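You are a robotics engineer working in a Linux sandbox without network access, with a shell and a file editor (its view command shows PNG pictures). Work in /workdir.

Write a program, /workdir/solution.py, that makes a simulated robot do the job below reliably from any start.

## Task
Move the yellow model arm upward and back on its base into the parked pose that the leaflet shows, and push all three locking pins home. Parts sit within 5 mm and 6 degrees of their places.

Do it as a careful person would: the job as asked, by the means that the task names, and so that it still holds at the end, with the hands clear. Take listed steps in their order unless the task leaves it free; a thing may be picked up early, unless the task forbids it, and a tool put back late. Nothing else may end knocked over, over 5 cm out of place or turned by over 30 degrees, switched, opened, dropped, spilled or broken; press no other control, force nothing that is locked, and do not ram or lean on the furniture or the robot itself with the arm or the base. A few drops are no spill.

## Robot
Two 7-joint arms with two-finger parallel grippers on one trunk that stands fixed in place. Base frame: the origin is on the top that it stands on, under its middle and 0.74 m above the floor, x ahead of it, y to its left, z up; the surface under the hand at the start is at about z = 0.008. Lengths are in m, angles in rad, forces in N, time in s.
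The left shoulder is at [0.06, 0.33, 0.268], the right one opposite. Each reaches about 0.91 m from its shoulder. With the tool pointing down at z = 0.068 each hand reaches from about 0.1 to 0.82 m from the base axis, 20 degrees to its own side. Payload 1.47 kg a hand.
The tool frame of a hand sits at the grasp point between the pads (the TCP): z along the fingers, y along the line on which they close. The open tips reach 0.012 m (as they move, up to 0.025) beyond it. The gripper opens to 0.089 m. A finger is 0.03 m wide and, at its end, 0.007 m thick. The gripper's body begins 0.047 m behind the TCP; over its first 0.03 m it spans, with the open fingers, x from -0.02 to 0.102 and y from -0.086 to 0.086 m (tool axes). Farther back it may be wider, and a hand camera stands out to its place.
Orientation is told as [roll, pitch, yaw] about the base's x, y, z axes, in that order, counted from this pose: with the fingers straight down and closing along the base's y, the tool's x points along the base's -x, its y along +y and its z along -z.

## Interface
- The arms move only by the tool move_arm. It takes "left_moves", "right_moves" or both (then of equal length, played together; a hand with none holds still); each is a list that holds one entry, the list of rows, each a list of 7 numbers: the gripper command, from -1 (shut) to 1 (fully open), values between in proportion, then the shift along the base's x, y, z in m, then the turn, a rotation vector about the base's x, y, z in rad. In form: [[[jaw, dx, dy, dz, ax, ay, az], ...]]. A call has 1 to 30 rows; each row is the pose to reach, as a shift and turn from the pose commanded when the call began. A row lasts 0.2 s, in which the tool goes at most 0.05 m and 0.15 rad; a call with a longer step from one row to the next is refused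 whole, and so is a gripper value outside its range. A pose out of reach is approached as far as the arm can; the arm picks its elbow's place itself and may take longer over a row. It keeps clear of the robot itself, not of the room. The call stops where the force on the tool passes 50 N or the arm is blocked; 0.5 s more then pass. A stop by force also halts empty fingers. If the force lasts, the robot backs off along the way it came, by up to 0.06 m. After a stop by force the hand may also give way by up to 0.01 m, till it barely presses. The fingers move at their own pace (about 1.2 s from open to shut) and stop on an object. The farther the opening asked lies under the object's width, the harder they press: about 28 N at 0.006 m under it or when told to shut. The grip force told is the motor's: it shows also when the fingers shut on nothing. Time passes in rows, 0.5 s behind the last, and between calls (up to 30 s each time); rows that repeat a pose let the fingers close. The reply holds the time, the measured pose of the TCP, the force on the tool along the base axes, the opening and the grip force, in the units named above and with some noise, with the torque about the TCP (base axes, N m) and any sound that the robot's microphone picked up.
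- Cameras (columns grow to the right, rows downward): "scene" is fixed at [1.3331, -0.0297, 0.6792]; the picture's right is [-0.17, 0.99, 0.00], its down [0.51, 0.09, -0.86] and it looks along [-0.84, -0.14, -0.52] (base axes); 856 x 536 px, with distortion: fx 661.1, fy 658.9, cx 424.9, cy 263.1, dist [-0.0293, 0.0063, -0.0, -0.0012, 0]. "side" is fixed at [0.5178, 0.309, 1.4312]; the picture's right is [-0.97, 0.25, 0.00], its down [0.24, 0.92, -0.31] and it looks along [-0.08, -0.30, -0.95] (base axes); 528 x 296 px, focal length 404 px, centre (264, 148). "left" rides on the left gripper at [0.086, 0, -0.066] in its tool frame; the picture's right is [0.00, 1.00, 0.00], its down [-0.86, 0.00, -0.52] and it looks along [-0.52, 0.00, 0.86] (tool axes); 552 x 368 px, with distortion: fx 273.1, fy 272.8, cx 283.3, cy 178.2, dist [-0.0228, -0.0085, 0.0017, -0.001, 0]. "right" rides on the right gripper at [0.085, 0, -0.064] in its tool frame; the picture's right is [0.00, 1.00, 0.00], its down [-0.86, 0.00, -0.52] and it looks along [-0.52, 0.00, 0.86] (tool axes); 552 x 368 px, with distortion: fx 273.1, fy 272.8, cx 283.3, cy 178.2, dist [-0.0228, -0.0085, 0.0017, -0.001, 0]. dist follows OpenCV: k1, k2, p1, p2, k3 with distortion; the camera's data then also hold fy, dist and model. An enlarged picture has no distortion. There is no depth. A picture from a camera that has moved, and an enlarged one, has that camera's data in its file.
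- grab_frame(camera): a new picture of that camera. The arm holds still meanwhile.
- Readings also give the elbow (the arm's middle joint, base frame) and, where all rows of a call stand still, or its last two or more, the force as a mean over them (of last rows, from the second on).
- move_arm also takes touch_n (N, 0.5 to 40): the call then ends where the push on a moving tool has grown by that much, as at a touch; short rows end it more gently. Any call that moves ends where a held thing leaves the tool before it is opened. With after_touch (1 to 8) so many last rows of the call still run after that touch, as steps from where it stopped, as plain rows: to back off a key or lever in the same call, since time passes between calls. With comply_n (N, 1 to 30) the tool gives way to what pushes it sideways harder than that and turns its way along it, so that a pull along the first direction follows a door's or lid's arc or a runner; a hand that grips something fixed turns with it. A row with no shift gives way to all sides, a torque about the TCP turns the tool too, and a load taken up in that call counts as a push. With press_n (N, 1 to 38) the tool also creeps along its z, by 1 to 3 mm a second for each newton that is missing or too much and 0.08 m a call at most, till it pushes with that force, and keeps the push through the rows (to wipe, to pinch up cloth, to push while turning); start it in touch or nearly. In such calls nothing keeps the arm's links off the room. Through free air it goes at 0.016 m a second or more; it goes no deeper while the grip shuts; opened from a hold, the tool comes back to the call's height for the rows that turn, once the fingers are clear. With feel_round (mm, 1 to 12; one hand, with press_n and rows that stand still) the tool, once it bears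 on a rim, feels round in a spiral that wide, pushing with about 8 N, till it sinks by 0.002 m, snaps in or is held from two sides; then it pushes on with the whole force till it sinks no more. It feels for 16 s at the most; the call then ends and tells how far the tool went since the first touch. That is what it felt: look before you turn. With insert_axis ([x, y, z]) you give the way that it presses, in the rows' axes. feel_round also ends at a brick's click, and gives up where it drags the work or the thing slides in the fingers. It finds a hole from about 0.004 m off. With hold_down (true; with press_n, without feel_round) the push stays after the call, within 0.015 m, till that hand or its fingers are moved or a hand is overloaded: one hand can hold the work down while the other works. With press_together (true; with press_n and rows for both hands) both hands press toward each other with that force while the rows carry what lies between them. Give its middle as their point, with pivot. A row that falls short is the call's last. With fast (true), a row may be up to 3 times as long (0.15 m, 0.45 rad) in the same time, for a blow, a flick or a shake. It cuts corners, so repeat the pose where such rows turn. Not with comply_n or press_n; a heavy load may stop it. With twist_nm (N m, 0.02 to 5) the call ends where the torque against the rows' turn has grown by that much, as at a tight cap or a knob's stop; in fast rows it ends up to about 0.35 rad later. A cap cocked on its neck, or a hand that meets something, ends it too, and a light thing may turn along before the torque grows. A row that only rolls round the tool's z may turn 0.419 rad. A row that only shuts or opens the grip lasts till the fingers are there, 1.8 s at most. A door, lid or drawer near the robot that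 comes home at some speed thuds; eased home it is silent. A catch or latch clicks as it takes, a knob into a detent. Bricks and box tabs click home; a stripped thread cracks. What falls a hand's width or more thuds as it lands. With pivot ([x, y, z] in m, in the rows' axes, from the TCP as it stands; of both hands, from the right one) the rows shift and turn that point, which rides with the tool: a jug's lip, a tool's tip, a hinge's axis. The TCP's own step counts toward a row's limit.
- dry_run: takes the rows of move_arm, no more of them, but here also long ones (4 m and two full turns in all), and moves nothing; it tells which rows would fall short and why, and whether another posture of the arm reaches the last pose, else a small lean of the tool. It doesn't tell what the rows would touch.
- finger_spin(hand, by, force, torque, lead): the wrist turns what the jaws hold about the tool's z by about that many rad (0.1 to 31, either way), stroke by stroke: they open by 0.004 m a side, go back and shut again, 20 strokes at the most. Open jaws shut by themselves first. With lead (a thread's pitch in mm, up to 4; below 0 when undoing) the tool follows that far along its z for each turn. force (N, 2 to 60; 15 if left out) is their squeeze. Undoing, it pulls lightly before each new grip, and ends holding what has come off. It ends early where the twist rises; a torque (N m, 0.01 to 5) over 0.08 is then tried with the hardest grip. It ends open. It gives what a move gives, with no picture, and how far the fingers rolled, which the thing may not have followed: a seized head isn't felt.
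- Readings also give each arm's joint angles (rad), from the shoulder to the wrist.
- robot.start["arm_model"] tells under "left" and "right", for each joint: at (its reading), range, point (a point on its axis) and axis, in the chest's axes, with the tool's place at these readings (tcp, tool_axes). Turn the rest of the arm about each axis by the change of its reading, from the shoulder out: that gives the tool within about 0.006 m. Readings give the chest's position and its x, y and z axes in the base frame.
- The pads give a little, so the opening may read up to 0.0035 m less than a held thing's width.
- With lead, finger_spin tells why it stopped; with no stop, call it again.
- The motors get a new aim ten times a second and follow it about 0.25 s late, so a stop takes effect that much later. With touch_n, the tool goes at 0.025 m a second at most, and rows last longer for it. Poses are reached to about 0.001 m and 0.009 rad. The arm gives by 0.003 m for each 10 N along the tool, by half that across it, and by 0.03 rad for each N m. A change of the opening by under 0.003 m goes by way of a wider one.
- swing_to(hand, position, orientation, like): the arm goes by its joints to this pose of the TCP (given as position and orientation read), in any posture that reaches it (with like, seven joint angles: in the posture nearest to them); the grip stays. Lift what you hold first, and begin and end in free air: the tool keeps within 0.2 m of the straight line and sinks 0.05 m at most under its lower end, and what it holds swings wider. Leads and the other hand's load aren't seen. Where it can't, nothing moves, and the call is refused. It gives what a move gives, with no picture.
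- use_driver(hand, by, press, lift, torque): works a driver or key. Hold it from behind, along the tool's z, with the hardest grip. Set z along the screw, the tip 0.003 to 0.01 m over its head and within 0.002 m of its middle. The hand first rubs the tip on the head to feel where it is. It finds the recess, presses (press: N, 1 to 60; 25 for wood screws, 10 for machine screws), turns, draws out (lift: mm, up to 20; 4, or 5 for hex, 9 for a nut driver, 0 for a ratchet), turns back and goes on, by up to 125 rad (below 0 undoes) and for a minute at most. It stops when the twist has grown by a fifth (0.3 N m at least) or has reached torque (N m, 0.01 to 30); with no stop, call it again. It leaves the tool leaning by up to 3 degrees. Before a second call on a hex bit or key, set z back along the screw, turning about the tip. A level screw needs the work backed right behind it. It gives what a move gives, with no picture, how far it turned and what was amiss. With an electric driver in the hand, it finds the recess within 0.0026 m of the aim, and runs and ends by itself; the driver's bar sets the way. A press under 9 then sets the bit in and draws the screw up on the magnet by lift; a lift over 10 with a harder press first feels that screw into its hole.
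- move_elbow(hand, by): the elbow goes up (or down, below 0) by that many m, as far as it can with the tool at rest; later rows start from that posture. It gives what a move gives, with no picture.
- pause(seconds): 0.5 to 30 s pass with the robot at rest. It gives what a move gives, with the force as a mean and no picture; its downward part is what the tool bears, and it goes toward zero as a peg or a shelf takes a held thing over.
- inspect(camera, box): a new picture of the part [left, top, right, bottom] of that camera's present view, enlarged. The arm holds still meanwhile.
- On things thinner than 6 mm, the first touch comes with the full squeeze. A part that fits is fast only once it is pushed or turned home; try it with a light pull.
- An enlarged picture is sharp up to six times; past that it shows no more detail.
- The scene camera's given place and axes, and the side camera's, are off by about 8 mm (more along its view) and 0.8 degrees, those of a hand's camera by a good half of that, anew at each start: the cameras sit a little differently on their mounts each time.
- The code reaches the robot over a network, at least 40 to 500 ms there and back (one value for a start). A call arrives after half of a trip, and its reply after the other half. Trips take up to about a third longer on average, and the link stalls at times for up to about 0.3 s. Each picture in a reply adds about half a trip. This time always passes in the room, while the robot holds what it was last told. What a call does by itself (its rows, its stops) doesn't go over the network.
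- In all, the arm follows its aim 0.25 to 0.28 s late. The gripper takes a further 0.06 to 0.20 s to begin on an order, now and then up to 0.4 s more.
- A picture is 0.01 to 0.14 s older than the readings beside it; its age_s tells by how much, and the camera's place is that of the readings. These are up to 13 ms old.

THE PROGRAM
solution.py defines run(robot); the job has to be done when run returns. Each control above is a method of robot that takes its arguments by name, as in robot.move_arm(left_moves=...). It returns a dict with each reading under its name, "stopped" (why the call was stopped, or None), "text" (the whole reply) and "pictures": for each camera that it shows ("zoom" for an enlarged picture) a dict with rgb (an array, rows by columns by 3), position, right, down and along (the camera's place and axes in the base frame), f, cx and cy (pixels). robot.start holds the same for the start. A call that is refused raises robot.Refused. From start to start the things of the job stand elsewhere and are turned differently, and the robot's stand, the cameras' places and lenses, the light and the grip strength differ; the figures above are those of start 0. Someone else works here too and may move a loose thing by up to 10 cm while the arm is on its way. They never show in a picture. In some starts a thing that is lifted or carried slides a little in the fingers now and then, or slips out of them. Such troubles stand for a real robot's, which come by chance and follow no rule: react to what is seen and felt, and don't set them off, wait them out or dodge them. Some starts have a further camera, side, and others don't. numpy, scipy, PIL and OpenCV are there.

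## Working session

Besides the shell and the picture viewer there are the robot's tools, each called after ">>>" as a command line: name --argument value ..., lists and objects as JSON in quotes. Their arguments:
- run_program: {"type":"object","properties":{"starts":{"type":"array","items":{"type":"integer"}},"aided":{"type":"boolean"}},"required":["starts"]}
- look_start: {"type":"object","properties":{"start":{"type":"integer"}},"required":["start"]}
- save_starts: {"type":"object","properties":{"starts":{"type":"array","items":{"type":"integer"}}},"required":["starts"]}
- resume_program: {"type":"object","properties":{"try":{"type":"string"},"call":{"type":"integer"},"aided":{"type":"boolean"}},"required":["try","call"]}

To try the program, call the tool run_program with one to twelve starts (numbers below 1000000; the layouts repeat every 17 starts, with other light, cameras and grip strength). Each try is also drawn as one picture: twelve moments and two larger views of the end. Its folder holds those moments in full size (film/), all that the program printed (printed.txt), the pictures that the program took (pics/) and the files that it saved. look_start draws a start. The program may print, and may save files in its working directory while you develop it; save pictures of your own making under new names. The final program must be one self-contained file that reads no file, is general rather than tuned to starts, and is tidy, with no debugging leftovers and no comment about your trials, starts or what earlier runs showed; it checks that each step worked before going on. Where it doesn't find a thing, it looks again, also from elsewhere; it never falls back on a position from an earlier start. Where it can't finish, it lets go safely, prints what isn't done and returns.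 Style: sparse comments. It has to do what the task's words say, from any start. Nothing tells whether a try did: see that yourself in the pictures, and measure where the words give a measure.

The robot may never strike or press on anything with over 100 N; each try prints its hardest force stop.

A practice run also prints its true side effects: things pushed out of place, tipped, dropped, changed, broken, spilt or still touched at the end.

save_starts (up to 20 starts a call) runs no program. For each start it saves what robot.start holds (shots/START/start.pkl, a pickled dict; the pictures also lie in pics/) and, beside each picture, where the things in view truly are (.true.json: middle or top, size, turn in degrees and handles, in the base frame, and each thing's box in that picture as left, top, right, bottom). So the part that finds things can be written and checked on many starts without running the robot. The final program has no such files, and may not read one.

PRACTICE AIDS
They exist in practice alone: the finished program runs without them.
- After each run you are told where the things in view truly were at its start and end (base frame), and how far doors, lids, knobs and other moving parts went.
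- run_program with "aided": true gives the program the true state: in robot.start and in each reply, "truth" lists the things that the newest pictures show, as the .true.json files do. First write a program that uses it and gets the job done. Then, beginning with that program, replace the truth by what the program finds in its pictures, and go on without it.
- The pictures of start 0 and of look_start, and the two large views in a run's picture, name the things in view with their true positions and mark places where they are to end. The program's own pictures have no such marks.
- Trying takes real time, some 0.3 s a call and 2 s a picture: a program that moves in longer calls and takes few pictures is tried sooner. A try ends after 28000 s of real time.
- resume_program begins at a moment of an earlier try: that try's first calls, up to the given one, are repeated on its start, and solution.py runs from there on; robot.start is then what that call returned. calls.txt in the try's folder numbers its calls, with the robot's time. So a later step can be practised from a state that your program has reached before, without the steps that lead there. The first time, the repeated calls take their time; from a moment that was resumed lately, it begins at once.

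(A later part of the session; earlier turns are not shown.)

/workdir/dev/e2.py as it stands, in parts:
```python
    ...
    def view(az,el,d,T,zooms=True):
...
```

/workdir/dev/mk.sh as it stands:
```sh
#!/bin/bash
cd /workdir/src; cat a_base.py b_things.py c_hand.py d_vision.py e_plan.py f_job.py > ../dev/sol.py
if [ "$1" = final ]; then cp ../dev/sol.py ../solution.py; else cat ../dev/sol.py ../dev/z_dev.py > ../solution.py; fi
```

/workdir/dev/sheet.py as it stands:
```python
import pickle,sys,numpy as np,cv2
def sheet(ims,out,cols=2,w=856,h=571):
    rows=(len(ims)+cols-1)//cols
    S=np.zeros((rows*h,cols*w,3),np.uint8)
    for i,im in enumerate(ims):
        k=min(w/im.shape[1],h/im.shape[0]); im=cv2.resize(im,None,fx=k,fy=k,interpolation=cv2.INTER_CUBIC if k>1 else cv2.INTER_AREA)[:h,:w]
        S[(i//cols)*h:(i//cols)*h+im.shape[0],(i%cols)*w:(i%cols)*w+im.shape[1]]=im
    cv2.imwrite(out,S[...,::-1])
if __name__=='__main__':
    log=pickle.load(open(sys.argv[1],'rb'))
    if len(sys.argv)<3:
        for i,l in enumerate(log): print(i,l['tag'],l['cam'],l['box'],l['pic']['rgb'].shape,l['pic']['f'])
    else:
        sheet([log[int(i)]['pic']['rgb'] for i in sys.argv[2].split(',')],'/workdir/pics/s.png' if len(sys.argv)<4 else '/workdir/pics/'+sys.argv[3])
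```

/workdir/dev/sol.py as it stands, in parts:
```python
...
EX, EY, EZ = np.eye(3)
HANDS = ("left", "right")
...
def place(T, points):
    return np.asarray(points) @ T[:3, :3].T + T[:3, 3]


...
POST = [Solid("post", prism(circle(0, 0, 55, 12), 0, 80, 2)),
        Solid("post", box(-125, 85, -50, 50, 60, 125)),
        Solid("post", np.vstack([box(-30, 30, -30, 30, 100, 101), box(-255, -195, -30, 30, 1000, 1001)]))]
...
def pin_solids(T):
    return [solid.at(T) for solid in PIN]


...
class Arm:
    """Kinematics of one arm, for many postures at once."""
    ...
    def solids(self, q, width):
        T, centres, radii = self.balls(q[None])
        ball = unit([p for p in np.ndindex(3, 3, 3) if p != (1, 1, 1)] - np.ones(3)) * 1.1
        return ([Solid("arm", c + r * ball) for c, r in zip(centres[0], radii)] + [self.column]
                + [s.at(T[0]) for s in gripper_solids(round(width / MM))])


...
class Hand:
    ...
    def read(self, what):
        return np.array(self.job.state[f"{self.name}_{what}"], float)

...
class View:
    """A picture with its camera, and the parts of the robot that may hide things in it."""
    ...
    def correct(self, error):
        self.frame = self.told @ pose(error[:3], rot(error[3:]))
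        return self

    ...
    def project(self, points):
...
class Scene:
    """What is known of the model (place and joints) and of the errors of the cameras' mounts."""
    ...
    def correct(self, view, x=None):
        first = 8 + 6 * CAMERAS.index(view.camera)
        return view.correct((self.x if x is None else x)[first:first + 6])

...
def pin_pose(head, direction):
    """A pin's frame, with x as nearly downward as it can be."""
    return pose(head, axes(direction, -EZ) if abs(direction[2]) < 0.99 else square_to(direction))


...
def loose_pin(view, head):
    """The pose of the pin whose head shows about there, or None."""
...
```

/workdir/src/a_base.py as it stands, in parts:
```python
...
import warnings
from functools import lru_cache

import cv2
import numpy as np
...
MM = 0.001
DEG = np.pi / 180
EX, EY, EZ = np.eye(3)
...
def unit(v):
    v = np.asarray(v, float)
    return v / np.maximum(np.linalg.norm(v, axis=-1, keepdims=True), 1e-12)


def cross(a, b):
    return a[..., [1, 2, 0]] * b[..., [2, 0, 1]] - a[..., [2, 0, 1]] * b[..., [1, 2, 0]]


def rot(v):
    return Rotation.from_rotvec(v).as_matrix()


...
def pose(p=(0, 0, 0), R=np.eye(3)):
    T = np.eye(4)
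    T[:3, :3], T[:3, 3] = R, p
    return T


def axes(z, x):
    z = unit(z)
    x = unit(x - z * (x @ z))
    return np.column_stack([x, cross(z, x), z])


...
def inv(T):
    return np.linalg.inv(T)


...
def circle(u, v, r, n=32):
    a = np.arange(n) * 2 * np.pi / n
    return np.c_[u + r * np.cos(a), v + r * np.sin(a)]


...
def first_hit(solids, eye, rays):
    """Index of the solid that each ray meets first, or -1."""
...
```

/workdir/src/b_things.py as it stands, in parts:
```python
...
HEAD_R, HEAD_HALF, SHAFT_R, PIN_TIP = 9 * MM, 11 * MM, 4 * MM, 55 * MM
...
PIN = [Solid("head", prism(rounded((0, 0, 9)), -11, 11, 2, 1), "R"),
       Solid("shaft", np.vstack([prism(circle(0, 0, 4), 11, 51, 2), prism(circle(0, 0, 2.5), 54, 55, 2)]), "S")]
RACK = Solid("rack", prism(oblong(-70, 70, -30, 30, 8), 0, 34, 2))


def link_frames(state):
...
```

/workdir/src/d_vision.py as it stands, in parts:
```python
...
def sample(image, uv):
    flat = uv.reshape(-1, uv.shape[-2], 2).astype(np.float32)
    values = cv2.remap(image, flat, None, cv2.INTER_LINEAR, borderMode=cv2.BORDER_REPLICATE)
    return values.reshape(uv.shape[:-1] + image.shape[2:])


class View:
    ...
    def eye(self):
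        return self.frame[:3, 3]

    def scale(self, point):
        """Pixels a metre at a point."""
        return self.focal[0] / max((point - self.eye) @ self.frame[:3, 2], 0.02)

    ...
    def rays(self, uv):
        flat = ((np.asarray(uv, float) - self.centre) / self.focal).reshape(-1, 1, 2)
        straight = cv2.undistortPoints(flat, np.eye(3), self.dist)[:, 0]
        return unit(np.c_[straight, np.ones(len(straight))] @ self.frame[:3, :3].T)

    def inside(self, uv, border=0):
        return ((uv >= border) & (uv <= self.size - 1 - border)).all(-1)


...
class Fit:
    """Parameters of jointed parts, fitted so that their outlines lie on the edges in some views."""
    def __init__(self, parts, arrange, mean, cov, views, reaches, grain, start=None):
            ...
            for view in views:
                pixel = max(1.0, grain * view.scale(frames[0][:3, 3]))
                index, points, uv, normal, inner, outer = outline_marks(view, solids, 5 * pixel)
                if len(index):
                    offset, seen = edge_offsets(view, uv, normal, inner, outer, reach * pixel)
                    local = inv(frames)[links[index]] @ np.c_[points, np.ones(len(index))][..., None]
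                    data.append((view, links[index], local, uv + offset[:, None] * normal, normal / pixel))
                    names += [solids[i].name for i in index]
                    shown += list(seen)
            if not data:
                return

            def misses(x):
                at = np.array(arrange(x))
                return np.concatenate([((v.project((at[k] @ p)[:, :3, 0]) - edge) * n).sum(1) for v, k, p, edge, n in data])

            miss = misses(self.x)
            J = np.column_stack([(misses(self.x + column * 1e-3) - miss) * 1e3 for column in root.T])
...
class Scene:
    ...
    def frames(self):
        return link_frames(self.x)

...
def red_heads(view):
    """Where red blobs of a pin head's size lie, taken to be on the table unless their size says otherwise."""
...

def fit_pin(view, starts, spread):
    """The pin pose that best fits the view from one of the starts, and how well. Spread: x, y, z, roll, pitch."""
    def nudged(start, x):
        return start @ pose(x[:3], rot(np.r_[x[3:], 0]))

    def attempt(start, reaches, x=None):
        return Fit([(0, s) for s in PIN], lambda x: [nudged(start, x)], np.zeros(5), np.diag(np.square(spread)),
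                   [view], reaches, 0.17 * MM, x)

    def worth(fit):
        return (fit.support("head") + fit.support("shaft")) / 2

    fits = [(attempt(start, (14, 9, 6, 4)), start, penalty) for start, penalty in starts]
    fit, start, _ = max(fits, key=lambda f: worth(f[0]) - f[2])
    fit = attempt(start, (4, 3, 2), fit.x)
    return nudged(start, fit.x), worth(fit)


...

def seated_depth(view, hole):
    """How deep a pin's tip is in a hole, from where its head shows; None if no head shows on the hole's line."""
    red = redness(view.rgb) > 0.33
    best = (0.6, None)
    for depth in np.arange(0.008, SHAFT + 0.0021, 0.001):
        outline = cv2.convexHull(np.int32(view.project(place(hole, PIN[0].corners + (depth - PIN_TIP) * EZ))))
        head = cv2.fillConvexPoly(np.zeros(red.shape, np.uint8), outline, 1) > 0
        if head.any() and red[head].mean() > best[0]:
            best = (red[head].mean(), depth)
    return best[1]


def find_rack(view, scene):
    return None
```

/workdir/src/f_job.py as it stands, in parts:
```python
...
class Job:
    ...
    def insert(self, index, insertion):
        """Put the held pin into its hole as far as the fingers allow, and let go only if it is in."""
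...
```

View /workdir/pics/s.png

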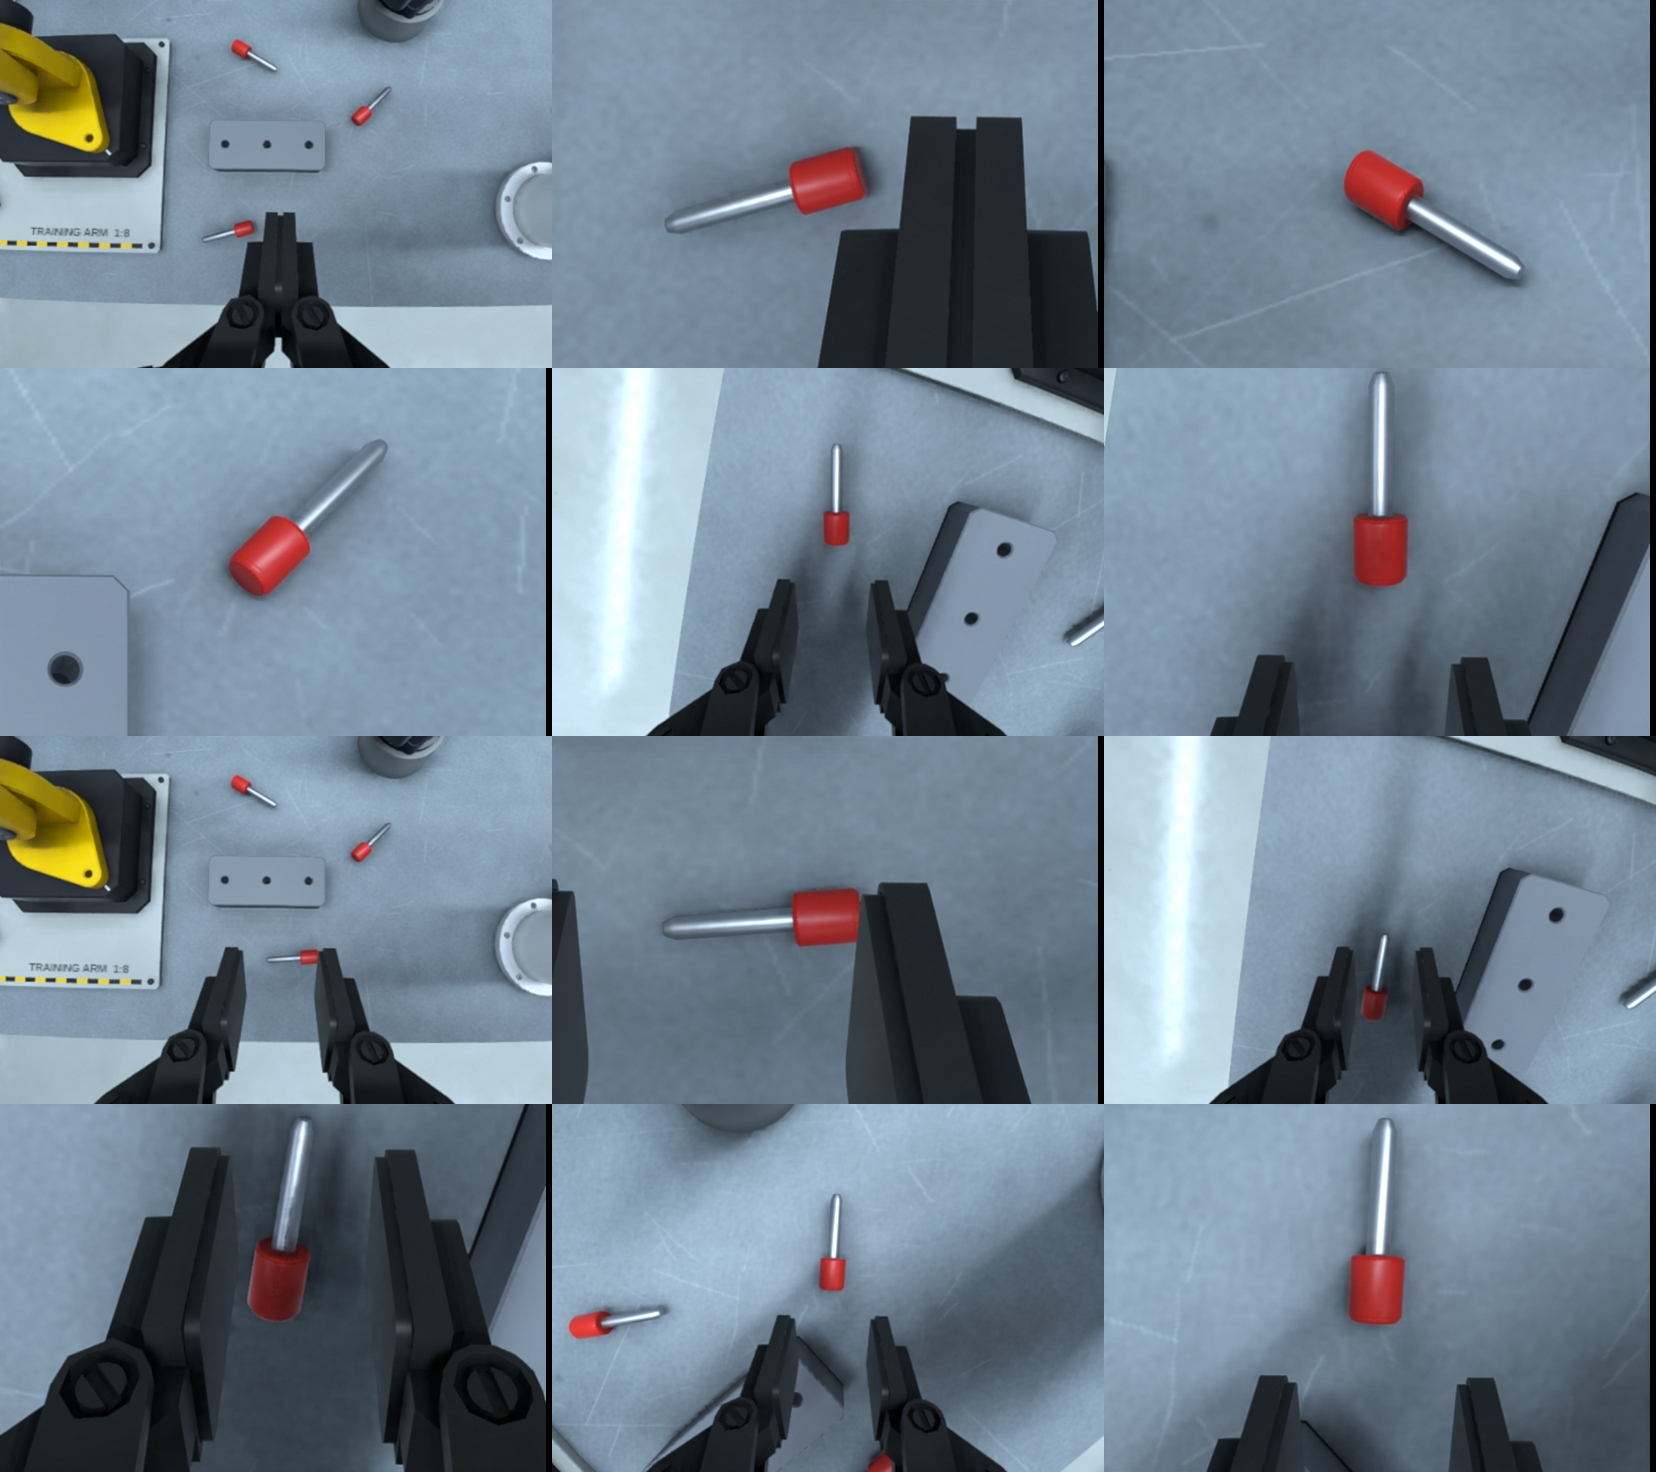

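```bash
cd /workdir/dev; cat > vis.py <<'EOF'
import pickle,glob,numpy as np,cv2,sol
from sol import *
from sheet import sheet
np.set_printoptions(precision=1,suppress=True,linewidth=200)
ST=pickle.load(open('/workdir/shots/0/start.pkl','rb')); ARMS={h:Arm(ST,h) for h in HANDS}
def load(run): return pickle.load(open(glob.glob(f'/workdir/runs/{run}*/log.pkl')[0],'rb'))
def mkview(l):
    scr=[s for h,(T,q,w,held) in l['hands'].items() for s in ARMS[h].solids(q,w) if not(h==l['cam'] and s.name=='camera')]+POST
    v=View(l['pic'],l['cam'],scr); sc=Scene(np.zeros(4))
    if l['x'] is not None: sc.x=l['x'].copy(); sc.correct(v)
    return v,sc
def draw(v,solids,im=None,col=(0,255,0),k=1):
    im=cv2.resize(v.rgb.astype('u1'),None,fx=k,fy=k,interpolation=cv2.INTER_CUBIC) if im is None else im
    for s in solids:
        h=cv2.convexHull(np.float32((v.project(s.corners)+.5)*k-.5)); cv2.polylines(im,[np.int32(h*16)],True,col,1,cv2.LINE_AA,4)
    return im
EOF
cat > t3.py <<'EOF'
from vis import *
L=load('012_start0'); ims=[]
for i in (15,16,17,19,27,36):
    v,sc=mkview(L[i]); P=loose_pin(v,L[i]['points'][0])
    if P is None: P=pin_pose(L[i]['points'][0],-EX)
    uv=v.project(place(P,.022*EZ)).astype(int)*2
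    im=draw(v,pin_solids(P),k=2); x0=np.clip(uv[0]-280,0,1104-560); y0=np.clip(uv[1]-280,0,736-560)
    ims.append(im[y0:y0+560,x0:x0+560])
sheet(ims,'../pics/s.png',3,560,560)
EOF
python3 t3.py
```

```text
(no output)
```

View /workdir/pics/s.png

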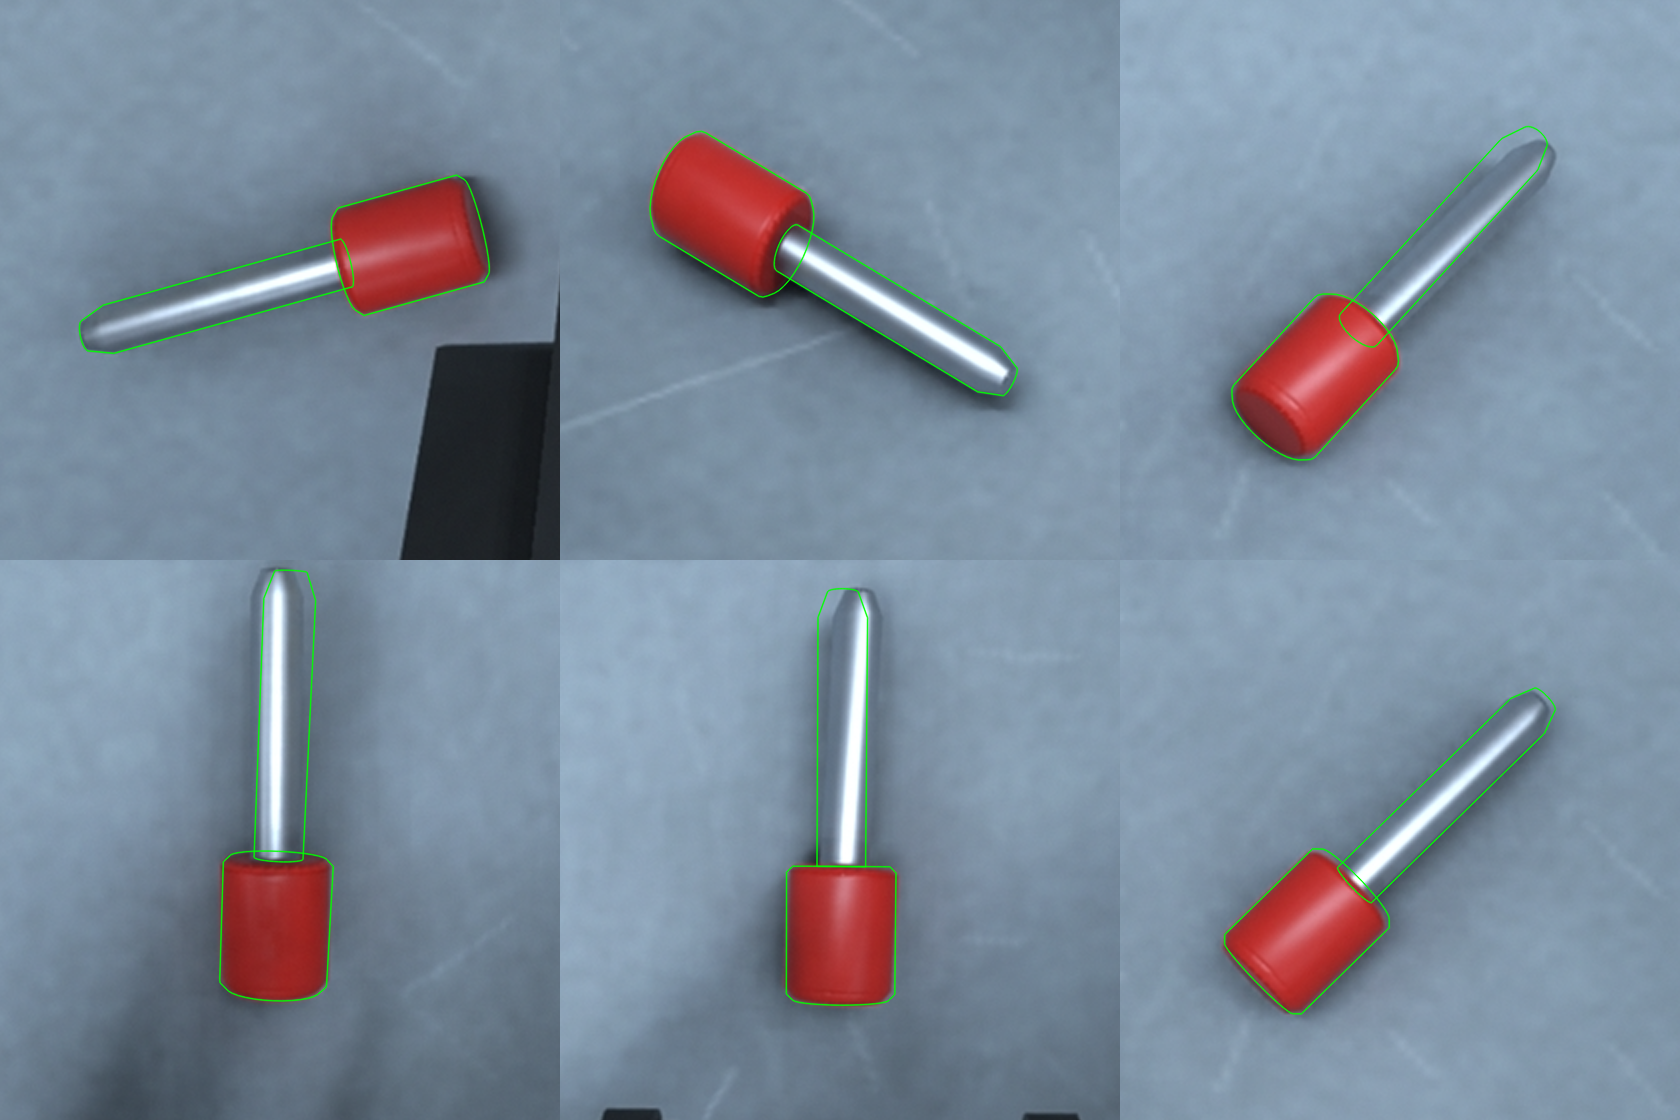

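```bash
cd /workdir; python3 - <<'EOF'
p='src/d_vision.py'; s=open(p).read()
a=s.index("def fit_pin("); b=s.index("def seated_depth(")
s=s[:a]+'''def fit_pin(view, start, spread, reaches):
    """The pin pose near the start that fits the view, and how well its head does. Spread: x, y, z, roll, pitch."""
    def nudged(x):
        return start @ pose(x[:3], rot(np.r_[x[3:], 0]))

    fit = Fit([(0, s) for s in PIN], lambda x: [nudged(x)], np.zeros(5), np.diag(np.square(spread)),
              [view], reaches, 0.17 * MM)
    return nudged(fit.x), fit.support("head")


def shaft_evidence(view, head, ways):
    """How clearly a streak as wide as a shaft runs from the head in each direction."""
    smooth = np.log(cv2.GaussianBlur(view.rgb, (0, 0), max(0.6, 0.25 * MM * view.scale(head))) + 15)
    along, across = np.arange(20, 50) * MM, np.arange(-6, 6.1, 0.5) * MM
    sides = unit(cross(ways, head - view.eye))
    strips = head + ways[:, None, None] * along[:, None, None] + sides[:, None, None] * across[:, None]
    uv = view.project(strips)
    profiles = sample(smooth, uv).reshape(len(ways), 3, 10, -1, 3).mean(2)
    steps = np.abs(np.diff(profiles, axis=2)).mean(3)
    streak = np.minimum(steps[..., :12].sum(2), steps[..., 12:].sum(2))
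    middles = uv[:, 5::10, 12]
    hidden = ~view.inside(middles) | (first_hit(view.screens, view.eye, view.rays(middles)) >= 0).reshape(-1, 3)
    return np.where(hidden, 0.12, streak).min(1)


def loose_pin(view, head):
    """The pose of the pin whose head shows about there, or None."""
    heads = [h for h in red_heads(view) if np.linalg.norm(cross(unit(head - view.eye), h - view.eye)) < 0.02]
    if not heads:
        return None
    head = min(heads, key=lambda h: np.linalg.norm(cross(unit(head - view.eye), h - view.eye)))
    azimuth = np.arange(0, 360, 2) * DEG
    found = []
    for rise, count, penalty in ((0, 3, 0), (-20, 1, 0.06), (12, 1, 0.06), (40, 2, 0.15), (-45, 2, 0.15), (89, 1, 0.1)):
        if penalty > 0.06 and max(found)[0] > 1.2:
            break
        ways = rot(np.outer(azimuth, EZ)) @ rot(-rise * DEG * EY) @ EX
        streak = shaft_evidence(view, head, ways)
        for _ in range(count):
            start = pin_pose(head, ways[streak.argmax()])
            streak[np.cos(azimuth - azimuth[streak.argmax()]) > 0.97] = 0
            pin, support = fit_pin(view, start, (0.003, 0.004, 0.004, 0.15, 0.08), (14, 9, 6, 4, 3))
            shaft = 0.3 if rise > 80 else shaft_evidence(view, pin[:3, 3], pin[None, :3, 2])[0]
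            found.append((support + 0.8 * shaft / (shaft + 0.2) - penalty, len(found), pin))
    worth, _, pin = max(found)
    if worth < 0.85:
        return None
    head, way = pin[:3, 3], pin[:3, 2]
    resting = HEAD_R * np.hypot(*way[:2]) + HEAD_HALF * max(abs(way[2]) - 0.1, 0)
    if abs(head[2] - resting) < 0.004 + 0.01 * (view.eye[2] - head[2]):
        head = view.eye + (head - view.eye) * (resting - view.eye[2]) / (head[2] - view.eye[2])
    return pin_pose(head, way)


def held_pin(view, tool, grasp):
    """The pin's pose in the tool frame, which the pads keep in their middle plane; None if it isn't seen."""
    spread, reaches = (0.002, 0.001, 0.004, 0.012, 0.1), (14, 9, 6, 4, 3, 2)
    pin, worth = fit_pin(view, tool @ grasp, spread, reaches)
    if worth < 0.7:
        starts = [tool @ grasp @ pose((0, 0, slide), rot(pitch * DEG * EY))
                  for slide in np.arange(-12, 13, 4) * MM for pitch in (-30, -15, 0, 15, 30)]
        other = max((fit_pin(view, start, spread, reaches) for start in starts), key=lambda fit: fit[1])
        pin, worth = other if other[1] > worth + 0.05 else (pin, worth)
    pin = inv(tool) @ pin
    flat = np.array([1, 0, 1])
    return pose(pin[:3, 3] * flat, axes(pin[:3, 2] * flat, grasp[:3, 0])) if worth > 0.45 else None


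'''+s[b:]
a=s.index("def find_rack(")
s=s[:a]+'''def rack_holes(view, model):
    """Dark round spots on the bench at the height of the rack's top."""
    grid = np.moveaxis(np.mgrid[-650:100, -450:270, 34:35][..., 0], 0, -1) * MM
    points = place(model, grid)
    uv = view.project(points)
    light = cv2.GaussianBlur(sample(view.rgb.mean(2), uv) * view.inside(uv), (0, 0), 1.2) + 5
    ring = np.array([np.roll(light, shift, (0, 1)) for shift in circle(0, 0, 9, 12).round().astype(int)])
    contrast = np.float32(ring.min(0) / light * (ring.min(0) > 0.7 * ring.max(0)))
    count, labels = cv2.connectedComponents(np.uint8(contrast > 1.5))
    return [points[labels == i].mean(0) for i in range(1, count) if (labels == i).sum() > 12]


def find_rack(view, holes):
    """The rack's pose from two or three of its holes and the rim of its top, or None."""
    rim = np.array([(x, y, 0, np.sign(y)) for x in range(-60, 61, 8) for y in (-30, 30)]
                   + [(x, y, np.sign(x), 0) for x in (-70, 70) for y in range(-21, 22, 3)], float)
    probes = np.insert(rim[:, :2] + rim[:, 2:] * np.array([-7, -2.5, 2.5])[:, None, None], 2, 34, axis=2) * MM
    best = (0.5, None)
    for a, b in permutations(holes, 2):
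        if abs(np.linalg.norm(b - a) - RACK_PITCH) > 0.002 and abs(np.linalg.norm(b - a) - 2 * RACK_PITCH) > 0.003:
            continue
        rack = pose((a + unit(b - a) * RACK_PITCH) * (1, 1, 0), axes(EZ, b - a))
        uv = view.project(place(rack, probes))
        shown = view.inside(uv[2]) & (first_hit(view.screens, view.eye, view.rays(uv[1])) < 0)
        deep, inner, outer = np.log(sample(cv2.blur(view.rgb, (2, 2)), uv) + 15)
        edge = np.linalg.norm(outer - inner, axis=1) > 0.03 + 1.5 * np.linalg.norm(inner - deep, axis=1)
        worth = edge[shown].sum() / (shown.sum() + 6)
        for spot in place(rack, np.c_[(-RACK_PITCH, 0, RACK_PITCH), (0, 0, 0), (0.034,) * 3]):
            if any(np.linalg.norm(spot - hole) < 0.003 for hole in holes):
                worth += 0.15
            elif view.inside(view.project(spot), 8) and first_hit(view.screens, view.eye, unit([spot - view.eye]))[0] < 0:
                worth -= 0.1
        best = max(best, (worth - 0.3, rack), key=lambda found: found[0])
    return best[1]
'''
s=s.replace("""                    shown += list(seen)
""","""                    # Gleams on steel would mislead a wide search.
                    shown += list(seen & ((inner != "S") | (reach < 5)))
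""")
open(p,'w').write(s)
p='src/a_base.py'; s=open(p).read()
s=s.replace("from functools import lru_cache\n","from functools import lru_cache\nfrom itertools import permutations\n"); open(p,'w').write(s)
p='src/b_things.py'; s=open(p).read()
s=s.replace("""0, 34, 2))
""","""0, 34, 2))
RACK_PITCH = 50 * MM
"""); open(p,'w').write(s)
EOF
dev/mk.sh; cd dev; cat > t3.py <<'EOF'
from vis import *
import sys,time
def pinerr(l,P):
    c=place(P,.022*EZ); T=[t for t in l['truth'] or [] if t['name']=='locking pin']
    t=min(T,key=lambda t:np.linalg.norm(t['centre']-c)); return f"err {(c-t['centre'])*1000} tilt {np.arccos(abs(P[2,2]))/DEG:.1f}/{t['tilt']} yaw {(np.arctan2(P[1,2],P[0,2])/DEG-90-t['yaw']+180)%360-180:.1f}"
for run in sys.argv[1:]:
  L=load(run)
  for i,l in enumerate(L):
    if l['tag']=='measure_pin':
        v,sc=mkview(l); t=time.time(); P=loose_pin(v,l['points'][0])
        print(i,'%.2f'%(time.time()-t),None if P is None else (pinerr(l,P),'sup %.2f'%fit_pin(v,P,(.003,.004,.004,.1,.08),(6,4,3))[1],'shaft',shaft_evidence(v,P[:3,3],np.array([P[:3,2],-P[:3,2]])).round(2).tolist()))
    if l['tag']=='scan':
        v,sc=mkview(l); t=time.time(); H=rack_holes(v,sc.frames[0]); r=find_rack(v,H)
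        print(i,'%.2f'%(time.time()-t),'holes',[(place(inv(sc.frames[0]),h)[:2]*1000).round(1).tolist() for h in H],None if r is None else r[:2,3]*1000)
EOF
python3 t3.py 012_start0
```

```text
14 0.20 holes [[-290.0, 50.0], [-240.0, 50.0], [-190.0, 50.0], [-106.5, -75.5], [-106.1, 170.9], [-89.0, 171.5], [-63.2, 171.5], [-37.4, 171.4], [-23.8, 43.5], [-12.0, 171.0], [14.3, 170.9], [40.0, 171.0], [66.0, 171.0]] [261.5  21.9]
15 0.17 ('err [-0.2  1.   0.9] tilt 87.6/90 yaw -0.2', 'sup 0.82', 'shaft', [0.7799999713897705, 0.11999999731779099])
16 0.17 ('err [1.5 2.9 5.3] tilt 78.5/90 yaw -5.0', 'sup 0.86', 'shaft', [0.9200000166893005, 0.009999999776482582])
17 0.16 ('err [-0.3  1.9  0.2] tilt 89.4/90 yaw 0.1', 'sup 0.85', 'shaft', [0.33000001311302185, 0.019999999552965164])
18 0.07 holes [[-240.6, 49.7], [-190.4, 49.7]] [261.1  22. ]
19 0.16 ('err [-0.7  0.7 -0.1] tilt 89.7/90 yaw 0.2', 'sup 0.87', 'shaft', [0.8700000047683716, 0.03999999910593033])
20 0.11 holes [[-289.8, 49.9], [-239.7, 50.0], [-189.6, 49.9], [-106.0, -75.7], [-105.9, 170.9], [-89.0, 171.5], [-62.8, 171.3], [-37.0, 171.5], [-23.6, 43.6], [-11.1, 171.1], [14.7, 170.9], [41.1, 171.3], [66.8, 171.5]] [261.7  21.8]
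21 0.16 ('err [ 1.   1.1 -0.2] tilt 87.0/83 yaw 176.9', 'sup 0.88', 'shaft', [0.9100000262260437, 0.019999999552965164])
22 0.07 holes [[-289.5, 48.7], [-240.4, 50.1], [-190.3, 50.1]] [261.4  22.2]
23 0.16 ('err [0.  1.7 6.3] tilt 78.5/83 yaw 178.1', 'sup 0.77', 'shaft', [0.9100000262260437, 0.019999999552965164])
24 0.12 holes [[-289.7, 50.3], [-239.7, 50.3], [-189.6, 50.2], [-106.2, -75.3], [-88.9, 171.6], [-63.1, 171.5], [-37.0, 171.5], [-23.4, 43.8], [-11.2, 171.5], [14.8, 171.5], [40.2, 171.5], [66.1, 171.2]] [261.9  21.9]
25 0.18 ('err [0.  2.5 0.2] tilt 89.6/90 yaw -0.5', 'sup 0.78', 'shaft', [0.8799999952316284, 0.009999999776482582])
26 0.06 holes [] None
27 0.34 ('err [-0.  -0.2  0.3] tilt 89.2/90 yaw 2.9', 'sup 0.67', 'shaft', [0.2800000011920929, 0.029999999329447746])
28 0.20 ('err [-0.6  1.6  1.8] tilt 85.3/90 yaw -0.2', 'sup 0.89', 'shaft', [0.9599999785423279, 0.029999999329447746])
29 0.16 holes [[-290.0, 50.0], [-239.9, 50.0], [-189.9, 50.0], [-106.6, -75.4], [-106.1, 170.9], [-89.1, 171.6], [-63.4, 171.4], [-37.5, 170.9], [-23.9, 43.9], [-11.8, 171.5], [14.3, 170.9], [40.5, 171.2], [66.1, 171.0]] [261.5  21.9]
30 0.06 holes [] None
31 0.19 ('err [ 0.1  0.6 -0.1] tilt 89.8/90 yaw 0.3', 'sup 0.82', 'shaft', [0.8199999928474426, 0.019999999552965164])
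32 0.13 holes [[-289.9, 50.4], [-239.9, 50.2], [-189.9, 50.1], [-106.4, -75.4], [-106.0, 171.0], [-89.0, 171.5], [-63.0, 171.0], [-37.0, 171.5], [-23.6, 43.7], [-11.2, 171.2], [14.8, 171.5], [66.4, 171.1]] [261.7  22. ]
33 0.19 ('err [-0.1  1.9  0.3] tilt 89.3/90 yaw 0.1', 'sup 0.85', 'shaft', [0.3499999940395355, 0.019999999552965164])
35 0.10 holes [[-289.5, 50.1], [-239.9, 50.0], [-189.6, 50.1], [-113.0, -78.7], [-112.7, 167.6], [-95.8, 168.4], [-70.0, 168.5], [-44.0, 168.0], [-14.0, 48.9]] [261.9  21.6]
36 0.19 ('err [0.2 1.6 0.2] tilt 89.4/90 yaw 0.0', 'sup 0.85', 'shaft', [0.6899999976158142, 0.009999999776482582])
38 0.10 holes [[-289.9, 50.0], [-240.0, 50.0], [-190.1, 50.0], [-113.3, -79.1], [-112.9, 167.4], [-95.9, 167.8], [-70.7, 167.9], [-44.4, 167.6]] [261.5  22. ]
39 0.19 ('err [-0.2  1.7  0.5] tilt 88.8/90 yaw -0.1', 'sup 0.73', 'shaft', [0.699999988079071, 0.019999999552965164])
40 0.06 holes [[-189.6, 50.9], [-101.8, -87.2], [-30.8, 67.1]] None
41 0.40 ('err [  8.4 -15.4  35. ] tilt 89.1/90 yaw 1.7', 'sup 0.37', 'shaft', [0.7599999904632568, 0.019999999552965164])
42 0.09 holes [[-290.0, 50.0], [-240.0, 50.0], [-190.0, 50.0], [-113.7, 176.1], [-96.9, 177.6], [-44.9, 177.1], [-11.7, 31.9]] [261.5  21.9]
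43 0.22 ('err [-0.2  1.8  0.2] tilt 89.5/90 yaw -0.0', 'sup 0.85', 'shaft', [0.5899999737739563, 0.019999999552965164])
44 0.12 holes [] None
45 0.21 ('err [-0.   0.7  2.9] tilt 82.9/90 yaw 0.2', 'sup 0.68', 'shaft', [0.800000011920929, 0.019999999552965164])
46 0.12 holes [[-289.9, 50.0], [-239.8, 50.0], [-189.9, 50.0], [-106.3, -75.6], [-106.0, 170.3], [-88.8, 171.5], [-63.0, 171.5], [-37.2, 171.5], [-23.6, 43.8], [-11.3, 170.9], [14.5, 170.9], [40.5, 170.9]] [261.6  21.8]
47 0.19 ('err [-0.1  1.7  0.3] tilt 89.3/90 yaw 0.1', 'sup 0.85', 'shaft', [0.3499999940395355, 0.019999999552965164])
48 0.06 holes [] None
49 0.19 ('err [-0.1  0.6 -0.1] tilt 89.7/90 yaw 0.6', 'sup 0.85', 'shaft', [0.8399999737739563, 0.019999999552965164])
50 0.13 holes [[-289.9, 50.0], [-239.7, 50.1], [-189.5, 50.0], [-106.3, -75.5], [-106.0, 170.7], [-88.9, 171.1], [-62.9, 171.6], [-37.0, 171.5], [-23.7, 43.9], [-11.3, 171.1], [14.9, 171.4], [40.6, 171.4], [66.3, 170.7]] [261.7  21.9]
51 0.07 holes [[-290.3, 49.6], [-239.8, 49.6]] [261.1  21.8]
52 0.18 ('err [0.  1.  0.1] tilt 87.7/83 yaw 177.2', 'sup 0.87', 'shaft', [0.9300000071525574, 0.019999999552965164])
```

```bash
cd /workdir/dev; cat > t4.py <<'EOF'
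from vis import *
L=load('012_start0'); ims=[]
for i in (16,27,41,49,45,19):
    v,sc=mkview(L[i]); P=loose_pin(v,L[i]['points'][0])
    if i!=41: P=pin_pose(P[:3,3],P[:3,2]*[1,1,0]); P=fit_pin(v,P,(.0001,.004,.004,.1,.0001),(9,6,4,3))[0]
    k=4 if i!=41 else 2; uv=v.project(place(P,.002*EZ)).astype(int)*k
    im=draw(v,pin_solids(P),k=k); x0=np.clip(uv[0]-280,0,552*k-560); y0=np.clip(uv[1]-280,0,368*k-560)
    ims.append(im[y0:y0+560,x0:x0+560])
sheet(ims,'../pics/s.png',3,560,560)
EOF
python3 t4.py
```

```text
(no output)
```

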